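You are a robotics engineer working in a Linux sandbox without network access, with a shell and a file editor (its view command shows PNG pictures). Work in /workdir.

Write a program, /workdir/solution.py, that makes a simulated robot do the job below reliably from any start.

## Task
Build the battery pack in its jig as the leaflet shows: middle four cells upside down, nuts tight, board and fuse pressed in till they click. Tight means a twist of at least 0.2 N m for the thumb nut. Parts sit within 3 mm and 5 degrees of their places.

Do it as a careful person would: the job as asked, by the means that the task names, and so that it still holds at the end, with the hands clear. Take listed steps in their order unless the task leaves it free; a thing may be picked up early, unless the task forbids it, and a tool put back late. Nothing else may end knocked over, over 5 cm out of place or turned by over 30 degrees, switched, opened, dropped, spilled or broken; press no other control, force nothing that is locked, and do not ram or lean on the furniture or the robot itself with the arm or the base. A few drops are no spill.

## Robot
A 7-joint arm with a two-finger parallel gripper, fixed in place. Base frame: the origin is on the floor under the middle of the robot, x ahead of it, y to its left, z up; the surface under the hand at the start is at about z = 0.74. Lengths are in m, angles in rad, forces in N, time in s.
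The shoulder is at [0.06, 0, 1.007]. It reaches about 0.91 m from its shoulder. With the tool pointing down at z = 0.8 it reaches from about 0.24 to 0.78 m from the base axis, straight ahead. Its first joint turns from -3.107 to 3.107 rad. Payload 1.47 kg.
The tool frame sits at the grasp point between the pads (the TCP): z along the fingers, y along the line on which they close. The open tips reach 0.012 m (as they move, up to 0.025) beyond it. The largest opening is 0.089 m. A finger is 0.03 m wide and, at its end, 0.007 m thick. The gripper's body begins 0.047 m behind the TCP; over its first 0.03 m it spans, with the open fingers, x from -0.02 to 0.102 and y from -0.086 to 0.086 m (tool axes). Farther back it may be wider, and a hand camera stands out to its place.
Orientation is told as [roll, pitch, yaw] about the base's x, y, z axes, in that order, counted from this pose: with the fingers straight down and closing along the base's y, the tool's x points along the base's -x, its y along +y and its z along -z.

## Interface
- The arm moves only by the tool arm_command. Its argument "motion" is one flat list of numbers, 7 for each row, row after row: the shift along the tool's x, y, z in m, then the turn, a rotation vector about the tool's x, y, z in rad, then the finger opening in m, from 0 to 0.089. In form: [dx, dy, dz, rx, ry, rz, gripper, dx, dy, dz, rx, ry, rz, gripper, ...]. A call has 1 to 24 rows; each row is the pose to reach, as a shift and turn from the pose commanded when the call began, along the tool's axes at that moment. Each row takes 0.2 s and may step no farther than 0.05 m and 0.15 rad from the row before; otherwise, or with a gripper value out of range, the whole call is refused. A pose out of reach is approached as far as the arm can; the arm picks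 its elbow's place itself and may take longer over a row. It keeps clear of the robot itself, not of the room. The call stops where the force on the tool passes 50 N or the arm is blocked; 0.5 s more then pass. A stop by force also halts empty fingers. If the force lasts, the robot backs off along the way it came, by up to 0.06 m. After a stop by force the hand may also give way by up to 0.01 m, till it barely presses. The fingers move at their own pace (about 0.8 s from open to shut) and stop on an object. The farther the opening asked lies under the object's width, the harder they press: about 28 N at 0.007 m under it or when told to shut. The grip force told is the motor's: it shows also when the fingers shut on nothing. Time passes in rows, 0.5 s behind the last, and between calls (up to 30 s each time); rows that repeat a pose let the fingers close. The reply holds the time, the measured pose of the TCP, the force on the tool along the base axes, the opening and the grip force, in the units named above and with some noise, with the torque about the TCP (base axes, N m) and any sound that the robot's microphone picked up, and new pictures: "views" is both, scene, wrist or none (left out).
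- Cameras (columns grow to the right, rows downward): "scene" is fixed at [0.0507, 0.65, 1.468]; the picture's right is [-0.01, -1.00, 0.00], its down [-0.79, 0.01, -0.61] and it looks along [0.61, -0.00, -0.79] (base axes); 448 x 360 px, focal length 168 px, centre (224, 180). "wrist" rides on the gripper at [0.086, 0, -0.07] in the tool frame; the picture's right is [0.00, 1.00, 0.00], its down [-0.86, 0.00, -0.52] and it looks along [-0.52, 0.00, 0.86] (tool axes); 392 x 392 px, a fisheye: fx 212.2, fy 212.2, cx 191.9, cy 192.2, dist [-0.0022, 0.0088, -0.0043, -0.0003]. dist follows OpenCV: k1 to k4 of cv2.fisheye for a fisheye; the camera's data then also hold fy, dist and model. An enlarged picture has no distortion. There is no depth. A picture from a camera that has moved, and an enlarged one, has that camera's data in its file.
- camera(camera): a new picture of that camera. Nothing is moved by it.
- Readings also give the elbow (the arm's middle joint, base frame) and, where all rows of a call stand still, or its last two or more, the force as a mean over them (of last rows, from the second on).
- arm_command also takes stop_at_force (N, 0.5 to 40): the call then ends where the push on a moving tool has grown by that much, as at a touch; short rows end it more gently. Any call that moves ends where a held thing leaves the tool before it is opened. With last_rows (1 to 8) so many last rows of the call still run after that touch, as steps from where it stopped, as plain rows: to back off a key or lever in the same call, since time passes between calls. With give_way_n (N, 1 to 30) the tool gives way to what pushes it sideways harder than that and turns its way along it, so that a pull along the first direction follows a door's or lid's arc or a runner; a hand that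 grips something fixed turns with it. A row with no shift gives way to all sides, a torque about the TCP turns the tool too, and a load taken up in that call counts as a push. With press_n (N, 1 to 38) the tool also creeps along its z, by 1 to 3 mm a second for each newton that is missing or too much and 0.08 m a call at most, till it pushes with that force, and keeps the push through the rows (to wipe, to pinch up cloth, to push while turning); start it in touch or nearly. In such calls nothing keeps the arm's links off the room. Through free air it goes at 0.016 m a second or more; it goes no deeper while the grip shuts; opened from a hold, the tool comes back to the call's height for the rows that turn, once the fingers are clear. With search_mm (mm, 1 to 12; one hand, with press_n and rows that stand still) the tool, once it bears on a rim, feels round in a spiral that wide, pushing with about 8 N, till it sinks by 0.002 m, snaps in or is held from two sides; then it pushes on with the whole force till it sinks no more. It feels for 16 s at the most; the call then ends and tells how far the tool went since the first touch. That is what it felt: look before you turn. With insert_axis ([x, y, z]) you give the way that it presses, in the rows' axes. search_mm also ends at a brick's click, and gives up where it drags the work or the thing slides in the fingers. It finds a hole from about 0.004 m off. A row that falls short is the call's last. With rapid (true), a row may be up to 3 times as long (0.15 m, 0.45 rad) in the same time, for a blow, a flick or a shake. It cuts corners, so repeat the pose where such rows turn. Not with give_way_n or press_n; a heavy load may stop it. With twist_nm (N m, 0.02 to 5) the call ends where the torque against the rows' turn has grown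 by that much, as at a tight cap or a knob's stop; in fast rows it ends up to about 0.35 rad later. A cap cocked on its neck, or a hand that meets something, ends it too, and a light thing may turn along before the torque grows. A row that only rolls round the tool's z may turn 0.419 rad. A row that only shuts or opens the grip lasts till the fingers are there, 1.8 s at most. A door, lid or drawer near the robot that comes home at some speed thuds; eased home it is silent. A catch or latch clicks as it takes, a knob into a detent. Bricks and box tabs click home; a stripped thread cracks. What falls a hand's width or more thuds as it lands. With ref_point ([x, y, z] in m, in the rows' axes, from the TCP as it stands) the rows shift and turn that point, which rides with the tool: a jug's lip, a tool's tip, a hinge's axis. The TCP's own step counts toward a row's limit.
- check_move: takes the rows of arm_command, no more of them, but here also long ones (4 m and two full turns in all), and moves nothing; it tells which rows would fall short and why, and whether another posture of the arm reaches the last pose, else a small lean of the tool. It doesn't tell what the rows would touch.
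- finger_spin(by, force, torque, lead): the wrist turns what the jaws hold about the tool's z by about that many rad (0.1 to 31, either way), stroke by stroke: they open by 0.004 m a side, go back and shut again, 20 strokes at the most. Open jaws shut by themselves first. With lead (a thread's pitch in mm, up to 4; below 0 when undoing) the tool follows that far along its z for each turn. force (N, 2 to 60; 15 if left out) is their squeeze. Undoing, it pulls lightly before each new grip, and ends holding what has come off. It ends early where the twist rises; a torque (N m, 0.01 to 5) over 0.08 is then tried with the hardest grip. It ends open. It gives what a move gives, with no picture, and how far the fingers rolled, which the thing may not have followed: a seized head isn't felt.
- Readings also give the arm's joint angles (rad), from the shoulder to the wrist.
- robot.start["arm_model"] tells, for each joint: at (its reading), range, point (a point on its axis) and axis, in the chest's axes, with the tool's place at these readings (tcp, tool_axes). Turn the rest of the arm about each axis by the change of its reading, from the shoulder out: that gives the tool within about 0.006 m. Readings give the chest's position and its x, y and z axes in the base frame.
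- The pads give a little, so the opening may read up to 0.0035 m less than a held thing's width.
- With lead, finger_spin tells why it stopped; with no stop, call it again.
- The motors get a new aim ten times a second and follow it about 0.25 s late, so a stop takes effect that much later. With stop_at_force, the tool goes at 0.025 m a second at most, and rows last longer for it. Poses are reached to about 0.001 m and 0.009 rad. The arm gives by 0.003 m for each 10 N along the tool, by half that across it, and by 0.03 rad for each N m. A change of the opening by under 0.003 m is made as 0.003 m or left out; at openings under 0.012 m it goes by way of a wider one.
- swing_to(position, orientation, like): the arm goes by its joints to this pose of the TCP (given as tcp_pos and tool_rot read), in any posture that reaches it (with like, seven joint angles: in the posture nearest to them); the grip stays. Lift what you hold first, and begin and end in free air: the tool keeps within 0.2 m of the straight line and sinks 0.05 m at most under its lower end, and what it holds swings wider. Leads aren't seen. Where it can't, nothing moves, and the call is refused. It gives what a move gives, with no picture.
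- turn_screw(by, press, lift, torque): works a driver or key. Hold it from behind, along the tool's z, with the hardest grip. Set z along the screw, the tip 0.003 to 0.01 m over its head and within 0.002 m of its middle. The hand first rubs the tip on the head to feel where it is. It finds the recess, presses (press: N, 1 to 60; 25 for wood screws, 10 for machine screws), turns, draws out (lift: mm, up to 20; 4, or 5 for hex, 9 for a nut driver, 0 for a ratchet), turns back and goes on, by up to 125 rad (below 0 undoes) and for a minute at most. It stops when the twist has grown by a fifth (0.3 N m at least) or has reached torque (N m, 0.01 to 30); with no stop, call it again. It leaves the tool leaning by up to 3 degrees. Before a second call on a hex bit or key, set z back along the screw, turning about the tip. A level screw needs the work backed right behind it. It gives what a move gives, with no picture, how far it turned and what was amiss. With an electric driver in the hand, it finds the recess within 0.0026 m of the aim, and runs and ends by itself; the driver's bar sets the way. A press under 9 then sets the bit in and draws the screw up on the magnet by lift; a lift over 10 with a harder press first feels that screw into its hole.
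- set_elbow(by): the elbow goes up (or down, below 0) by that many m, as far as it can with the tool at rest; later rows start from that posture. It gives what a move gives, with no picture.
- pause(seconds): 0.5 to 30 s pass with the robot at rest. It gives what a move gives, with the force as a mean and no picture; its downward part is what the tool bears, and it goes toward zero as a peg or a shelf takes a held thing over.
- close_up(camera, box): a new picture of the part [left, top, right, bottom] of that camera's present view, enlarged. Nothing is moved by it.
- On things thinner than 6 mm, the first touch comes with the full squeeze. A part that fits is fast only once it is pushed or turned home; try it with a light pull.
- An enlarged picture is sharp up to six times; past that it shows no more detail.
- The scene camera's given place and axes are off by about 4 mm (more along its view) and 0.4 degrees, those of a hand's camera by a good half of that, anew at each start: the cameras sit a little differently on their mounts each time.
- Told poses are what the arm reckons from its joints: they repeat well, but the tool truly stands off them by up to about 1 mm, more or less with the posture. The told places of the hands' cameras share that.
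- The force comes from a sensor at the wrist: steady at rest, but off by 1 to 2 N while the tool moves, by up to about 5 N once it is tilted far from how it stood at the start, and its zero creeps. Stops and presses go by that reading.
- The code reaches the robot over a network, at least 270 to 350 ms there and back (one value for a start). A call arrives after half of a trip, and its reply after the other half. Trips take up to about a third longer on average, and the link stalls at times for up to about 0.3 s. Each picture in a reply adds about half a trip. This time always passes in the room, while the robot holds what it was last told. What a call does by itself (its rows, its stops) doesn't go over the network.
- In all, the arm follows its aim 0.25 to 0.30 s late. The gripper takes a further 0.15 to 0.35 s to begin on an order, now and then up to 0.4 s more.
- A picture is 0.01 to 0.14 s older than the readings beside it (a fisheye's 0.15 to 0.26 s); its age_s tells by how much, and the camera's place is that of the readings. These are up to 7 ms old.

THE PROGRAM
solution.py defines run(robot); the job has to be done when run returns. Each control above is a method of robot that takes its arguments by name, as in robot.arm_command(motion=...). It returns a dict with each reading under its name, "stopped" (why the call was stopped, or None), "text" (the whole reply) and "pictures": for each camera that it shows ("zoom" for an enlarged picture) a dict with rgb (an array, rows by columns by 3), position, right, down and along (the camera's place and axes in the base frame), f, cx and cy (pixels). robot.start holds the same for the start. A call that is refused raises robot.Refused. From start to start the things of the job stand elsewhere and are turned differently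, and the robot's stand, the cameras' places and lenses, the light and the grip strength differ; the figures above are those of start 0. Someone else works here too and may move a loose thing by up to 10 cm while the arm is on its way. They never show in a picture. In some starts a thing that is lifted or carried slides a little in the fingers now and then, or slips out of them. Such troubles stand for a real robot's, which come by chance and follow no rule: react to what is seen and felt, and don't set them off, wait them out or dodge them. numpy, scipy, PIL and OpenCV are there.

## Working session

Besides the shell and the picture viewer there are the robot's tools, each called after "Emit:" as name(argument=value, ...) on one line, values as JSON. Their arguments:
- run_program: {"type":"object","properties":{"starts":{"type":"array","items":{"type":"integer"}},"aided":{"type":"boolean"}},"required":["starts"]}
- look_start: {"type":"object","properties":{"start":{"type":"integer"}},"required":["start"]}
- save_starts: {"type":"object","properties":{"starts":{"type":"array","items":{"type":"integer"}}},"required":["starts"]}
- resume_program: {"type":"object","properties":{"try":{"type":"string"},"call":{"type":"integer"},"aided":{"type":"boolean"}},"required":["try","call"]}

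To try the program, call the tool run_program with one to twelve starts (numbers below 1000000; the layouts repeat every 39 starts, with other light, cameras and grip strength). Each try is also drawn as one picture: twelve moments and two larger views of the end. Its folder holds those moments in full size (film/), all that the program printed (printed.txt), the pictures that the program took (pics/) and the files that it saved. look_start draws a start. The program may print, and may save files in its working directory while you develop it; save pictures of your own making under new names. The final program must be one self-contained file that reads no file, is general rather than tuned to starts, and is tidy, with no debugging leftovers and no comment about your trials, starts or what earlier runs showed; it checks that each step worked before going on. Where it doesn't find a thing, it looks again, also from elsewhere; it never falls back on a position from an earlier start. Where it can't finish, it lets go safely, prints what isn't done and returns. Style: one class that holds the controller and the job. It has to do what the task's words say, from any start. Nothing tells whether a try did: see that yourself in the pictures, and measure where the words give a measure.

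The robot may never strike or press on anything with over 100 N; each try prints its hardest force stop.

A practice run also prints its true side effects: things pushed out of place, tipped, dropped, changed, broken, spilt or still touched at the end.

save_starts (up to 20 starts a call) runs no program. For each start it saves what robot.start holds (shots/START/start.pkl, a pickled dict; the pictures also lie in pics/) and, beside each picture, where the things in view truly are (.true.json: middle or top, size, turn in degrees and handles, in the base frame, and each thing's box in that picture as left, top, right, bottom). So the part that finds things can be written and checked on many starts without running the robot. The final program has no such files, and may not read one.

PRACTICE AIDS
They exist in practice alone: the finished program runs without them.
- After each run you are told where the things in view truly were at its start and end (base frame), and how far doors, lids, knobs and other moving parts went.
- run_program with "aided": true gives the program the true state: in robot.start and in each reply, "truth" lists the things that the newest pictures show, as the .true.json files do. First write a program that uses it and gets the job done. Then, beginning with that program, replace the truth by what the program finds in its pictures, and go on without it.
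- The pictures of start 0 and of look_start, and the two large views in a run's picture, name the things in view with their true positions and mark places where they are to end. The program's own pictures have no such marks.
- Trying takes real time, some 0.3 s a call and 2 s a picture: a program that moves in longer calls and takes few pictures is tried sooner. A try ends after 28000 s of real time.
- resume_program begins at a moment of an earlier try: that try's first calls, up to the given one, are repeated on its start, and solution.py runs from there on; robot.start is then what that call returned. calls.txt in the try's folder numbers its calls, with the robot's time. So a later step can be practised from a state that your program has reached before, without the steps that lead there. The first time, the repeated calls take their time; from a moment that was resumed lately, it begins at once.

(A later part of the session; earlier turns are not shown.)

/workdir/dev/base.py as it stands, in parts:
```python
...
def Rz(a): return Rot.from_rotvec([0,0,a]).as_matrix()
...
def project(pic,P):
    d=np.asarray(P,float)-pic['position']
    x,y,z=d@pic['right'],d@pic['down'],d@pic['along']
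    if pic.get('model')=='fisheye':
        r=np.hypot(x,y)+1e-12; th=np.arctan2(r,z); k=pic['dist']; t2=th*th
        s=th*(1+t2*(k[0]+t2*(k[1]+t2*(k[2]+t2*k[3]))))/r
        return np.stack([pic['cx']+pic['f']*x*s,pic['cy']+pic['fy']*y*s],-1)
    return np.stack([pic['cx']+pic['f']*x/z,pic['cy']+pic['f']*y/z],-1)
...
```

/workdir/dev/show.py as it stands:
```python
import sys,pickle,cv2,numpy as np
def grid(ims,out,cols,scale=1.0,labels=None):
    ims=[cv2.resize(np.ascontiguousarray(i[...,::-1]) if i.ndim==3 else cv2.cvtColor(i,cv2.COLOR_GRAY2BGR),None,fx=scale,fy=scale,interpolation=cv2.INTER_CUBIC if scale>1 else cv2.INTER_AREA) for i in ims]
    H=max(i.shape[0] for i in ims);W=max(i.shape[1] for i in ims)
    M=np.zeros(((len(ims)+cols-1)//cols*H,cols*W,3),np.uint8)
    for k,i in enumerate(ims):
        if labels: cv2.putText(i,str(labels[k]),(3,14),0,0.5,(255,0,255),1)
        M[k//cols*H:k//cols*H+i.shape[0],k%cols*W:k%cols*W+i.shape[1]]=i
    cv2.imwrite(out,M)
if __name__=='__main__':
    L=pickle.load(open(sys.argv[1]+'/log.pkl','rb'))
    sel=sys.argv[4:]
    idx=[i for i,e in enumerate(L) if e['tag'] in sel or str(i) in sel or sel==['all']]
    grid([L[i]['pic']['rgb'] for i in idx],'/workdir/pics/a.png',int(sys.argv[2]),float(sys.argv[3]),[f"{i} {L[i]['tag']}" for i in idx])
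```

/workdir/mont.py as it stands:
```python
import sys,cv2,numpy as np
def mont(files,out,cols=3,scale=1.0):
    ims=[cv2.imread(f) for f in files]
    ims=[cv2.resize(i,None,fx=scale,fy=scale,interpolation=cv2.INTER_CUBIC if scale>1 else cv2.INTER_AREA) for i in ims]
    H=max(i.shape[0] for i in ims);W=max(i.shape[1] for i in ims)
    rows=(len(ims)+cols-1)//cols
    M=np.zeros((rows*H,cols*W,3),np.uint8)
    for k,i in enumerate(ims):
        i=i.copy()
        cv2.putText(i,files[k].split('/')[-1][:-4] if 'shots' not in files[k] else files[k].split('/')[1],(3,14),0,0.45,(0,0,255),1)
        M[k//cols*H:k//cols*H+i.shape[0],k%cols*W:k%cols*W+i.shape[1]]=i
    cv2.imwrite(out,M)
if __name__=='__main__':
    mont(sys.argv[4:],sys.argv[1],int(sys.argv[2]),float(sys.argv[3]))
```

```bash
cd /workdir; d=$(ls -d runs/* | tail -1); head -90 $d/printed.txt | cut -c1-170
```

```text
ik [ 0.85  0.16 -0.    1.97 -0.    1.01 -0.  ] 0.0
swing t=2.9 err mm [ 0.3 -0.1 -0.3] rot [-0.003   0.0026  0.0046] [ 0.848  0.162  0.005  1.967  0.     1.018 -0.005] 
[0, 0, 0, 0, 0, 0] -> [-0.1 -0.   0.1] [0. 1. 7.] 4.0
t: 4.0
tcp_pos: [0.3922, 0.3808, 0.9246]
tool_rot: [0.0, -0.003, -2.29]
contact_force: [0.2, 0.3, 0.0]
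mean force: [0.13, 0.28, -0.02]
ft_torque: [-0.05, 0.03, 0.0]
finger_gap: 0.0889
gripper_force: 0.0
joint angles: [0.85, 0.162, 0.003, 1.969, -0.002, 1.016, 0.003]
elbow: [0.1251, 0.075, 1.2881]
joints allow a turn about the tool's z of: [3.142, -3.142]
chest position: [-0.0002, -0.0001, 1.0071]
chest axes: [[1.0, 0.0, 0.0], [0.0, 1.0, 0.0], [0.0, 0.0, 1.0]]
[0.0004, 0, 0, 0, 0, 0] -> [-0.1 -0.   0.1] [0. 1. 7.] 5.2
[0.0004, 0, 0, 0, 0, 0] -> [-0.2 -0.1  0.2] [0. 1. 7.] 6.4
[0.0004, 0, 0, 0, 0, 0] -> [ 0.8 -0.9 -0. ] [0. 1. 7.] 7.5
[0.0004, 0, 0, 0, 0, 0] -> [ 1.6  0.2 -0.1] [0. 1. 7.] 8.6
[-0.0004, 0, 0, 0, 0, 0] -> [ 1.5  0.  -0. ] [0. 1. 7.] 9.7
[-0.0004, 0, 0, 0, 0, 0] -> [ 1.  -0.6 -0. ] [0. 1. 7.] 10.9
[-0.0004, 0, 0, 0, 0, 0] -> [-0.   0.3  0. ] [0. 1. 7.] 12.1
[-0.0004, 0, 0, 0, 0, 0] -> [ 0.1  0.2 -0.1] [0. 1. 7.] 13.2
[0, 0.0004, 0, 0, 0, 0] -> [ 0.1  0.2 -0. ] [0. 1. 7.] 14.3
[0, 0.0004, 0, 0, 0, 0] -> [ 0.1  0.2 -0. ] [0. 1. 7.] 15.4
[0, 0.0004, 0, 0, 0, 0] -> [-0.1  1.7 -0.1] [0. 1. 7.] 16.5
[0, 0.0004, 0, 0, 0, 0] -> [-0.   1.5 -0.1] [0. 1. 7.] 17.6
[0, -0.0004, 0, 0, 0, 0] -> [-0.   1.5 -0.1] [0. 1. 7.] 18.8
[0, -0.0004, 0, 0, 0, 0] -> [ 0.1 -0.1 -0. ] [0. 1. 7.] 19.9
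[0, -0.0004, 0, 0, 0, 0] -> [ 0.1  0.1 -0. ] [0. 1. 7.] 21.1
[0, -0.0004, 0, 0, 0, 0] -> [ 0.1  0.1 -0. ] [0. 1. 7.] 22.1
[0, 0, 0, 0, 0, 0.003] -> [ 0.1  0.1 -0. ] [0. 1. 7.] 23.3
[0, 0, 0, 0, 0, 0.003] -> [ 0.1  0.1 -0. ] [0. 1. 7.] 24.4
[0, 0, 0, 0, 0, 0.003] -> [ 0.1  0.1 -0. ] [ 0. -0. 16.] 25.5
[0, 0, 0, 0, 0, 0.003] -> [-0.   0.1  0. ] [ 0. -0. 16.] 26.6
[0, 0, 0, 0, 0, -0.003] -> [-0.   0.1  0. ] [ 0. -0. 16.] 27.7
[0, 0, 0, 0, 0, -0.003] -> [-0.   0.1  0. ] [ 0. -0. 16.] 28.9
[0, 0, 0, 0, 0, -0.003] -> [-0.   0.1  0. ] [0. 0. 7.] 30.0
[0, 0, 0, 0, 0, -0.003] -> [-0.   0.1  0. ] [0. 0. 7.] 31.1
[0, 0, 0.03, 0, 0, 0] -> [ 0.1 -0.1 29.7] [ 0. -1.  7.] 32.4
[0, 0, 0, 0, 0, 0] -> [-0.  -0.2 29.4] [0. 0. 7.] 33.6
[0, 0, 0, 0, 0, 0] -> [-0.  -0.2 29.4] [0. 0. 7.] 35.5
[0, 0, -0.03, 0, 0, 0] -> [-0.8  0.2 -0.3] [ 0. -1.  7.] 36.6
[0, 0, 0, 0, 0, 0] -> [-0.4  0.1 -0.5] [ 0. -1.  7.] 37.8
[0.03, 0, 0, 0, 0, 0] -> [30.  -0.6 -0.4] [ 0. -1.  7.] 38.9
[0, 0, 0, 0, 0, 0] -> [29.4 -0.5 -0.2] [0. 0. 7.] 40.0
[-0.03, 0, 0, 0, 0, 0] -> [-0.5 -0.6  0. ] [0. 0. 7.] 41.1
[0, 0, 0, 0, 0, 0] -> [-0.2 -0.4 -0.2] [0. 0. 7.] 42.2
ik [ 0.85 -0.22 -0.    2.62  0.    0.19 -0.  ] 0.0
swing t=44.2 err mm [-0.3  0.  -0.5] rot [-0.     -0.0022 -0.0015] [ 0.831 -0.216  0.024  2.627  0.007  0.187 -0.002] 
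ik [ 0.85  0.31 -0.    1.75 -0.    1.07 -0.  ] 0.0001
swing t=50.2 err mm [ 0.1 -0.   0. ] rot [ 0.0023 -0.002  -0.0024] [ 0.824  0.311  0.033  1.761 -0.012  1.068  0.009] 
ik [ 0.95  0.16 -0.    1.96 -0.    1.02 -1.47] 0.0
swing t=56.9 err mm [-0.6 -0.   0.1] rot [0.0028 0.0002 0.0026] [ 0.874  0.161  0.08   1.963 -0.014  1.016 -1.466] 
ik [ 0.9   0.02 -0.    2.14 -0.    0.99 -2.66] 0.0
swing t=63.2 err mm [-0.2  0.4  0.4] rot [ 0.      0.     -0.0024] [ 0.775  0.017  0.126  2.138 -0.003  0.986 -2.649] 
ik [ 0.76  0.16 -0.    1.96 -0.    1.02  1.47] 0.0
swing t=73.1 err mm [-0.  -0.2  0.1] rot [0.0013 0.0015 0.0004] [ 0.794  0.164 -0.038  1.958  0.01   1.021  1.466] 
ik [ 0.81  0.02 -0.    2.14 -0.    0.99  2.65] 0.0
swing t=79.5 err mm [-0.1 -0.3  0. ] rot [0.0027 0.0023 0.0024] [ 0.852  0.017 -0.045  2.14   0.005  0.986  2.648] 
ik [ 0.85  0.14 -0.    1.77  0.    1.05 -0.  ] 0.0
swing t=87.5 err mm [ 0.2 -0.4 -0.1] rot [ 0.0024  0.0005 -0.0001] [ 0.75   0.14   0.11   1.777 -0.016  1.049  0.01 ] 
ik [ 0.67  0.03  0.01  2.21  0.57  0.81 -1.55] 0.0
swing t=94.3 err mm [-0.4  0.1  0.1] rot [ 0.0021 -0.0013  0.0037] [ 0.555  0.031  0.126  2.21   0.567  0.808 -1.557] 
ik [ 1.04  0.03 -0.01  2.21 -0.57  0.81  1.55] 0.0
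swing t=102.8 err mm [-0.6 -0.1 -0.2] rot [ 0.002   0.0011 -0.0018] [ 0.782  0.031  0.25   2.208 -0.576  0.813  1.562] 
ik [ 0.85  0.79 -0.    0.98 -0.    1.63  0.  ] 0.0
swing t=109.5 err mm [-0.   0.1 -0.4] rot [0.0026 0.0003 0.0011] [ 0.834  0.791  0.037  0.988 -0.021  1.623  0.01 ] 
ik [ 1.18  0.   -0.    2.05 -0.    1.09  0.33] 0.0
swing t=115.9 err mm [-0.2 -0.   0. ] rot [-0.0013 -0.0015 -0.0014] [ 1.154  0.003  0.03   2.053 -0.002  1.087  0.332] 
go t=118.2 err mm [0.2 0.1 0.1] rot [-0.0015  0.0013  0.    ] F [-0.1, -0.3, 0.0] gap 0.0889 0.0 q [ 1.154  0.003  0.03   2.051 -0.002  1.089  0.332] 
go t=122.2 err mm [0. 0. 0.] rot [0. 0. 0.] F [0.0, -0.2, 0.0] gap 0.0562 0.1 q [ 1.154  0.003  0.03   2.051 -0.002  1.089  0.332] 
go t=126.3 err mm [0. 0. 0.] rot [0. 0. 0.] F [0.0, -0.3, 0.0] gap 0.0207 0.2 q [ 1.154  0.003  0.03   2.051 -0.002  1.089  0.332] 
go t=130.3 err mm [0. 0. 0.] rot [0. 0. 0.] F [0.0, -0.1, 0.1] gap 0.0 22.6 q [ 1.154  0.003  0.03   2.051 -0.002  1.089  0.332] 
go t=134.8 err mm [0. 0. 0.] rot [0. 0. 0.] F [0.1, -0.3, 0.1] gap 0.0889 0.1 q [ 1.154  0.003  0.03   2.051 -0.002  1.089  0.332] 
go t=135.9 err mm [-0.1  0.1  0.3] rot [0. 0. 0.] F [0.4, -0.1, 0.3] gap 0.0889 0.1 q [ 1.152  0.016  0.031  2.072 -0.002  1.056  0.332] 
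ik [ 2.16 -1.97 -1.38  2.98  0.55 -1.31 -2.12] 0.0007
swing t=139.4 err mm [-0.3  0.1 -0.4] rot [ 0.0049 -0.0019  0.0003] [ 2.059 -1.391 -1.522  3.047  0.265 -1.084 -1.504] 
go t=141.3 err mm [ 0.2 -0.6  0.2] rot [-0.0047 -0.0024 -0.0018] F [-0.3, 0.1, 0.3] gap 0.0889 0.0 q [ 2.098 -1.625 -2.035  2.974 -0.183 -1.107 -1.686] 
go t=144.2 err mm [ 0.3 -0.1  0.6] rot [-0.     0.     0.002] F [-0.4, 0.1, 0.5] gap 0.0889 0.0 q [ 2.056 -1.377 -1.506  3.047  0.283 -1.079 -1.503] 
ik [ 0.85 -0.26 -0.    2.6   0.    0.26 -0.  ] 0.0002
swing t=147.1 err mm [-0.  -0.2 -0.4] rot [ 0.0043 -0.0003 -0.0019] [ 0.874 -0.264 -0.023  2.604 -0.01   0.253  0.01 ] 
go t=148.8 err mm [-0.  -0.1  1. ] rot [-0.0038  0.001  -0.0015] F [-0.2, 0.2, 0.1] gap 0.0889 0.1 q [ 0.848 -0.051  0.     2.67  -0.038 -0.021  0.033] 
go t=151.3 err mm [-0.6 -0.8 -0.4] rot [0. 0. 0.] F [-0.2, -0.2, 0.3] gap 0.0889 0.1 q [ 0.855 -0.264 -0.002  2.601 -0.01   0.264  0.01 ] 
ik [ 0.83  0.44 -0.12  1.91 -1.83  0.89  2.36] 0.0002
swing t=155.0 err mm [-0.3  0.   0.5] rot [-0.002  -0.0037 -0.0014] [ 0.81   0.436 -0.096  1.913 -1.829  0.908  2.361] 
go t=156.9 err mm [ 0.   0.  -0.4] rot [0.0029 0.0025 0.0031] F [-0.3, -0.2, 0.7] gap 0.0889 0.2 q [ 0.806  0.702 -0.084  1.855 -1.953  0.965  2.609] 
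go t=159.5 err mm [-0.8  0.   0.1] rot [-0.0002  0.0041 -0.0009] F [0.1, -0.3, 0.2] gap 0.0889 0.0 q [ 0.784  0.429 -0.072  1.916 -1.836  0.901  2.358] 
ik [-0.08  0.61  0.2   1.58  1.32  0.9  -2.02] 0.0001
```

```bash
cd /workdir
cat >> dev/show.py <<'EOF'
import json,glob
def load(f):
    d=json.load(open(f[:-4]+'.json')); d={k:(np.array(v) if isinstance(v,list) else v) for k,v in d.items()}
    d['rgb']=cv2.imread(f)[...,::-1].copy(); return d
def loadrun(run): return [load(f) for f in sorted(glob.glob(run+'/pics/*.png'))]
EOF
ls runs/005_start0/pics/*.png | wc -l; python3 mont.py pics/a.png 4 1.2 $(ls runs/005_start0/pics/*.png | tail -26 | grep zoom) $(ls runs/005_start0/pics/*.png | tail -26 | grep wrist | head -3)
```

```text
46
```

View /workdir/pics/a.png

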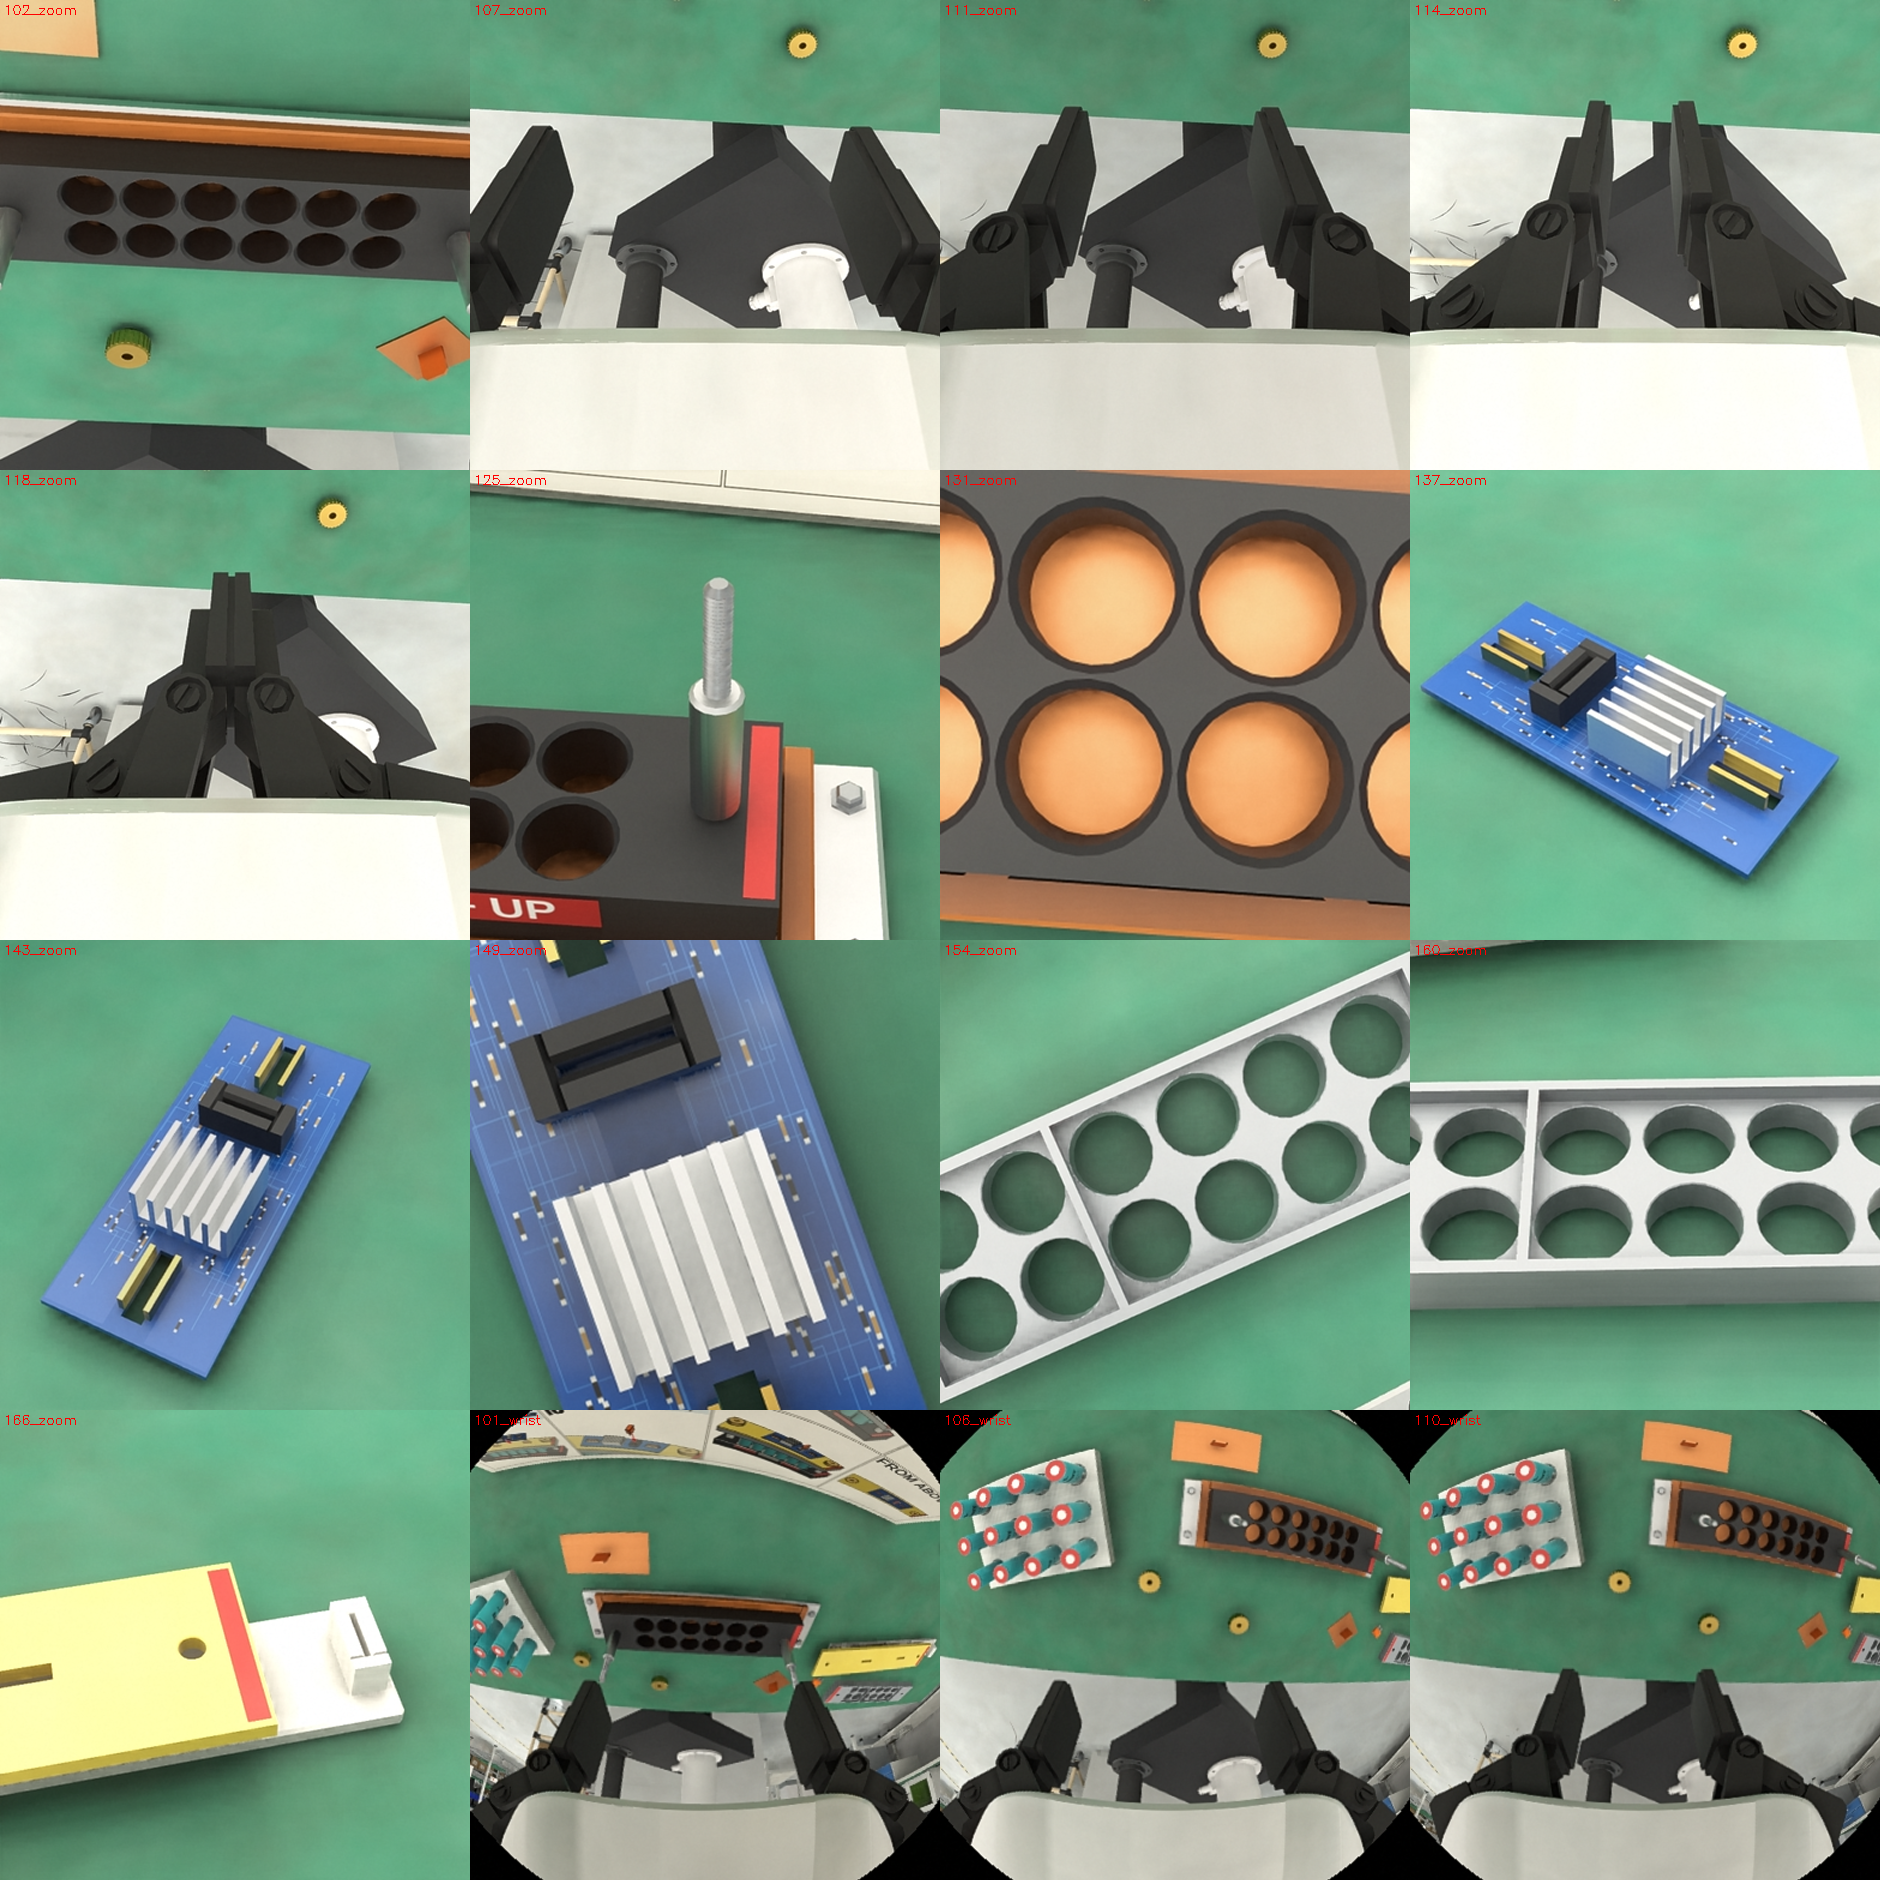

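```bash
cd /workdir; python3 - <<'EOF'
import sys; sys.path.insert(0,'dev')
from base import *; from show import *
def mat(rgb):
    f=rgb.reshape(-1,3).astype(float); m=(f[:,1]>1.25*f[:,0])&(f[:,1]>1.02*f[:,2])&(f[:,1]>40)
    return np.median(f[m],0),m.mean()
for s in range(20):
    d=pickle.load(open(f'shots/{s}/start.pkl','rb')); w=d['pictures']['wrist']['rgb']
    m,fr=mat(w); b=w[340:380,170:220].reshape(-1,3).astype(float)
    print(s,'mat',m,(m/m[1]).round(2),round(fr,2),'body',b.mean(0).round(),(b.mean(0)/b.mean(0)[1]).round(2),'noise',np.diff(w[340:380,170:220,1].astype(float)).std().round(1))
for p in loadrun('runs/005_start0')[2:20]:
    m,fr=mat(p['rgb']); print(m,(m/m[1]).round(2),end='; ')
grid([pickle.load(open(f'shots/{s}/start.pkl','rb'))['pictures']['wrist']['rgb'] for s in range(20)],'pics/a.png',5,0.9,list(range(20)))
EOF
```

```text
0 mat [ 79. 133. 101.] [0.59 1.   0.76] 0.35 body [189. 187. 178.] [1.01 1.   0.95] noise 0.9
1 mat [ 68. 119.  99.] [0.57 1.   0.83] 0.34 body [181. 184. 189.] [0.99 1.   1.03] noise 1.1
2 mat [ 78. 135. 108.] [0.58 1.   0.8 ] 0.27 body [189. 186. 186.] [1.01 1.   1.  ] noise 1.7
3 mat [ 70. 117.  93.] [0.6  1.   0.79] 0.22 body [173. 170. 167.] [1.02 1.   0.99] noise 2.4
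4 mat [ 78. 139. 111.] [0.56 1.   0.8 ] 0.33 body [189. 196. 195.] [0.97 1.   1.  ] noise 2.2
5 mat [ 74. 131. 106.] [0.56 1.   0.81] 0.32 body [182. 186. 186.] [0.98 1.   1.  ] noise 0.8
6 mat [ 71. 119.  87.] [0.6  1.   0.73] 0.37 body [158. 156. 144.] [1.01 1.   0.92] noise 1.3
7 mat [ 65. 118. 100.] [0.55 1.   0.85] 0.25 body [174. 181. 191.] [0.96 1.   1.05] noise 1.0
8 mat [ 81. 141. 112.] [0.57 1.   0.79] 0.35 body [206. 206. 204.] [1.   1.   0.99] noise 1.7
9 mat [ 82. 132.  97.] [0.62 1.   0.73] 0.36 body [213. 199. 184.] [1.07 1.   0.92] noise 2.7
10 mat [ 71. 121.  94.] [0.59 1.   0.78] 0.32 body [191. 192. 184.] [1.   1.   0.96] noise 2.8
11 mat [ 81. 135. 106.] [0.6  1.   0.79] 0.36 body [168. 163. 159.] [1.03 1.   0.97] noise 1.8
12 mat [ 73. 122.  97.] [0.6 1.  0.8] 0.24 body [164. 165. 161.] [0.99 1.   0.97] noise 5.0
13 mat [ 91. 154. 124.] [0.59 1.   0.81] 0.24 body [217. 216. 216.] [1.01 1.   1.  ] noise 1.5
14 mat [ 64. 112.  93.] [0.57 1.   0.83] 0.32 body [176. 178. 183.] [0.99 1.   1.03] noise 1.4
15 mat [ 85. 148. 119.] [0.57 1.   0.8 ] 0.29 body [207. 213. 212.] [0.98 1.   1.  ] noise 1.4
16 mat [ 71. 126. 106.] [0.56 1.   0.84] 0.2 body [172. 177. 183.] [0.97 1.   1.03] noise 0.9
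17 mat [ 76. 134. 112.] [0.57 1.   0.84] 0.21 body [190. 194. 200.] [0.98 1.   1.03] noise 2.9
18 mat [ 78. 126.  99.] [0.62 1.   0.79] 0.2 body [187. 178. 174.] [1.05 1.   0.98] noise 0.8
19 mat [ 85. 142. 106.] [0.6  1.   0.75] 0.3 body [173. 167. 158.] [1.04 1.   0.95] noise 1.3
[ 63. 109.  83.] [0.58 1.   0.76]; [ 98. 164. 127.] [0.6  1.   0.77]; [ 71. 121.  92.] [0.59 1.   0.76]; [102. 172. 134.] [0.59 1.   0.78]; [ 68. 117.  88.] [0.58 1.   0.75]; [111. 186. 145.] [0.6  1.   0.78]; [ 65. 113.  85.] [0.58 1.   0.75]; [107. 180. 141.] [0.59 1.   0.78]; [ 69. 118.  90.] [0.58 1.   0.76]; [116. 187. 147.] [0.62 1.   0.79]; [ 77. 131.  99.] [0.59 1.   0.76]; [101. 170. 132.] [0.59 1.   0.78]; [ 74. 127.  96.] [0.58 1.   0.76]; [120. 199. 156.] [0.6  1.   0.78]; [ 70. 121.  91.] [0.58 1.   0.75]; [119. 195. 154.] [0.61 1.   0.79]; [ 73. 124.  94.] [0.59 1.   0.76]; [110. 181. 142.] [0.61 1.   0.78]; 
```

View /workdir/pics/a.png

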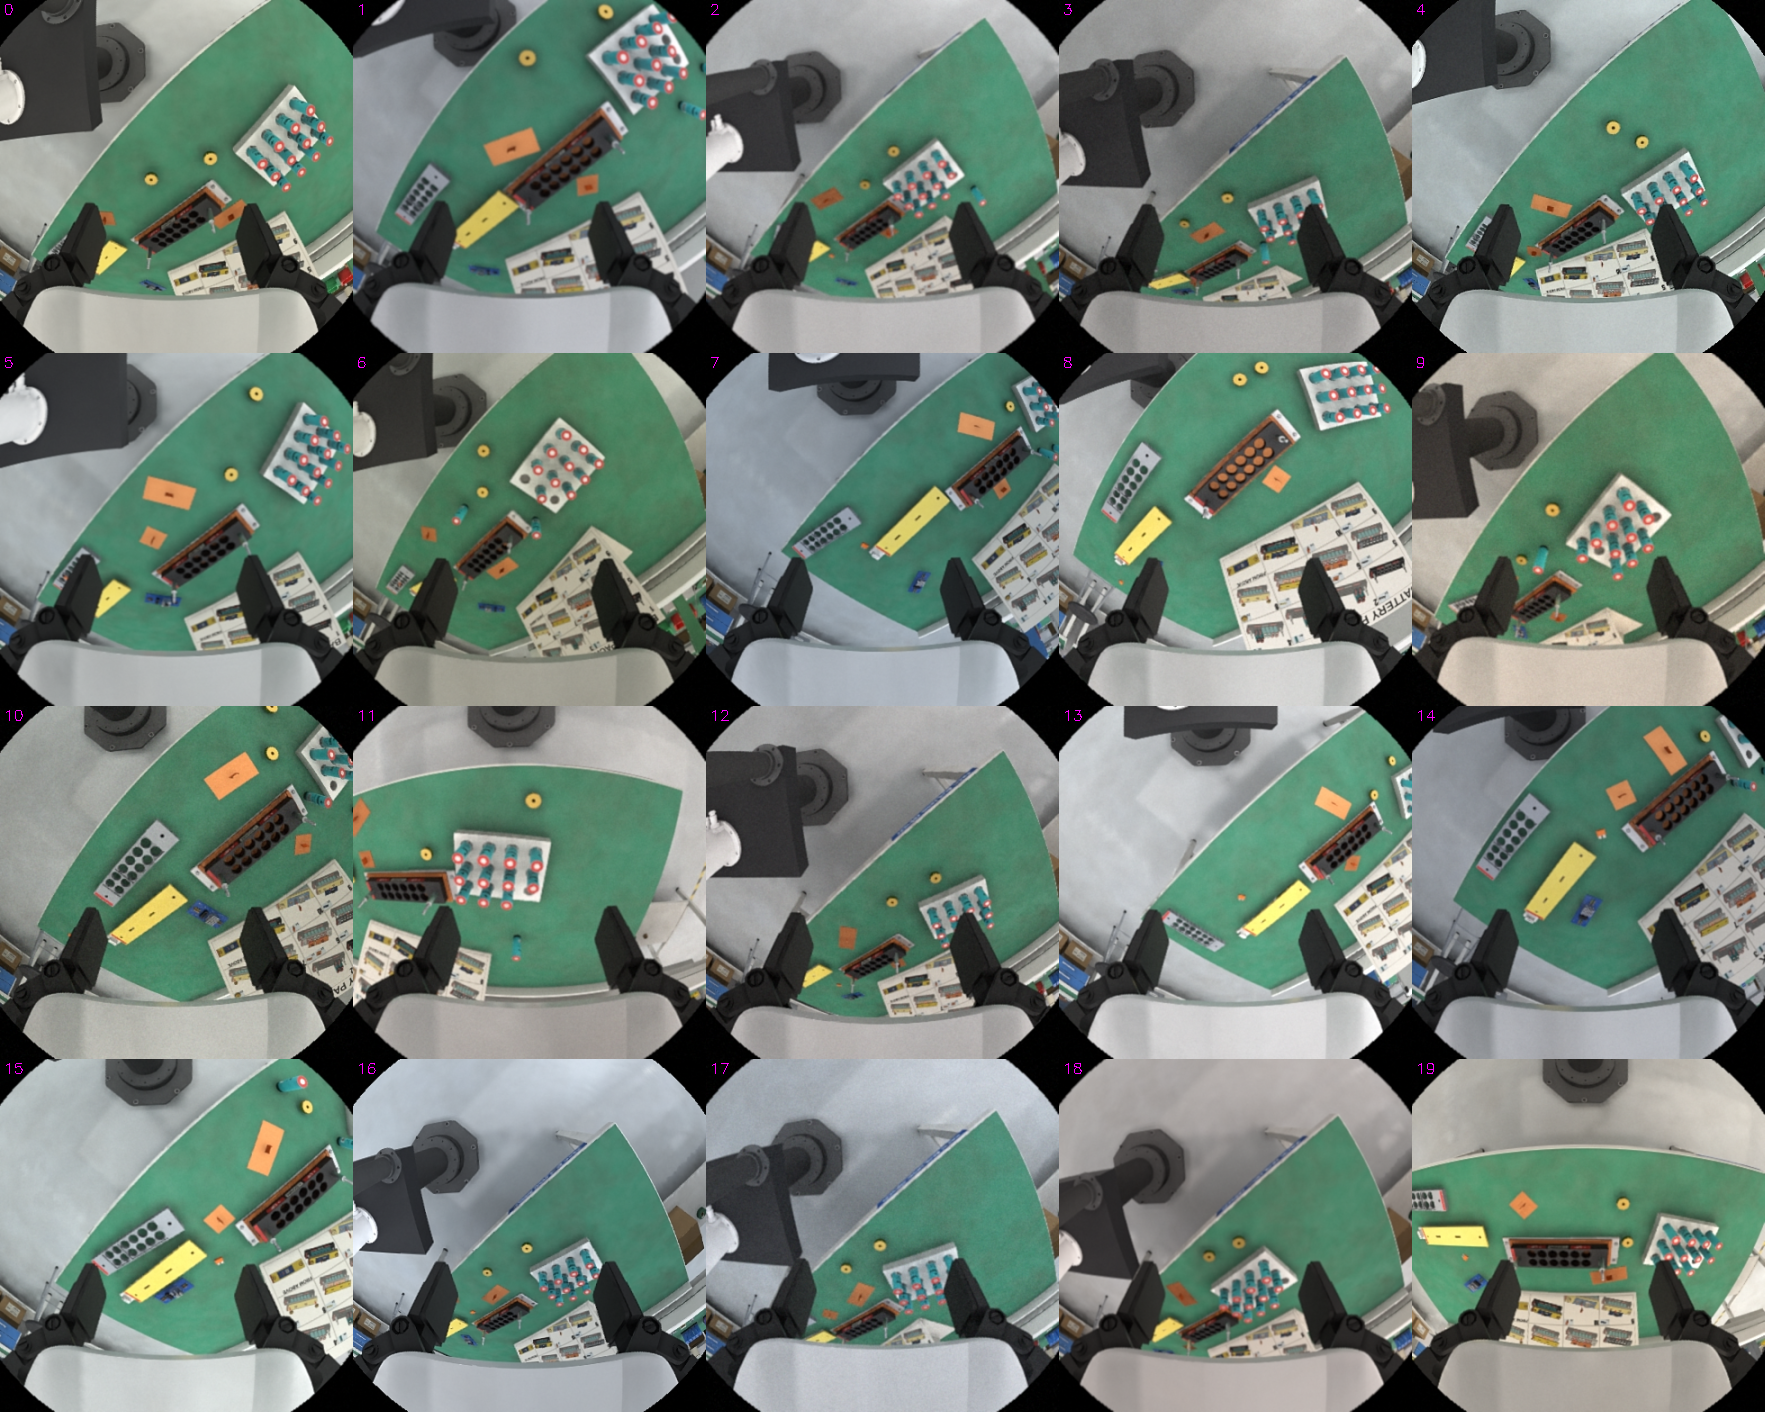

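```bash
cd /workdir; cat > dev/meas.py <<'EOF'
import sys; sys.path.insert(0,'/workdir/dev')
from base import *; from show import *
def ortho(pic,c,yaw,z,hx,hy,res):
    xs=np.arange(-hx,hx+1e-9,res); ys=np.arange(hy,-hy-1e-9,-res)
    X,Y=np.meshgrid(xs,ys); P=np.stack([X,Y,0*X],-1)@Rz(yaw).T+[c[0],c[1],z]
    uv=project(pic,P).astype(np.float32)
    return cv2.remap(pic['rgb'],uv[...,0],uv[...,1],cv2.INTER_CUBIC)
def gridded(im,hx,hy,res,step=0.01):
    im=im.copy()
    for x in np.arange(-int(hx/step),int(hx/step)+1):
        u=int(round((x*step+hx)/res)); im[::4,u]=(255,255,0); cv2.putText(im,str(int(round(x*step*1000))),(u+1,10),0,0.35,(255,255,255))
    for y in np.arange(-int(hy/step),int(hy/step)+1):
        v=int(round((hy-y*step)/res)); im[min(v,len(im)-1),::4]=(255,255,0); cv2.putText(im,str(int(round(y*step*1000))),(0,v-1),0,0.35,(255,255,255))
    return im
EOF
python3 - <<'EOF'
import sys; sys.path.insert(0,'/workdir/dev')
from meas import *
L=pickle.load(open('runs/004_start0/log.pkl','rb'))
ims=[]
for i,c,yaw,z in ((14,(0.392,0.381),-45,0.772),(20,(0.539,0.018),132,0.754),(26,(0.566,0.155),-38,0.763)):
    ims.append(gridded(ortho(L[i]['pic'],c,np.radians(yaw),z,0.16,0.045,0.0002),0.16,0.045,0.0002))
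grid(ims,'pics/a.png',1)
EOF
```

```text
(no output)
```

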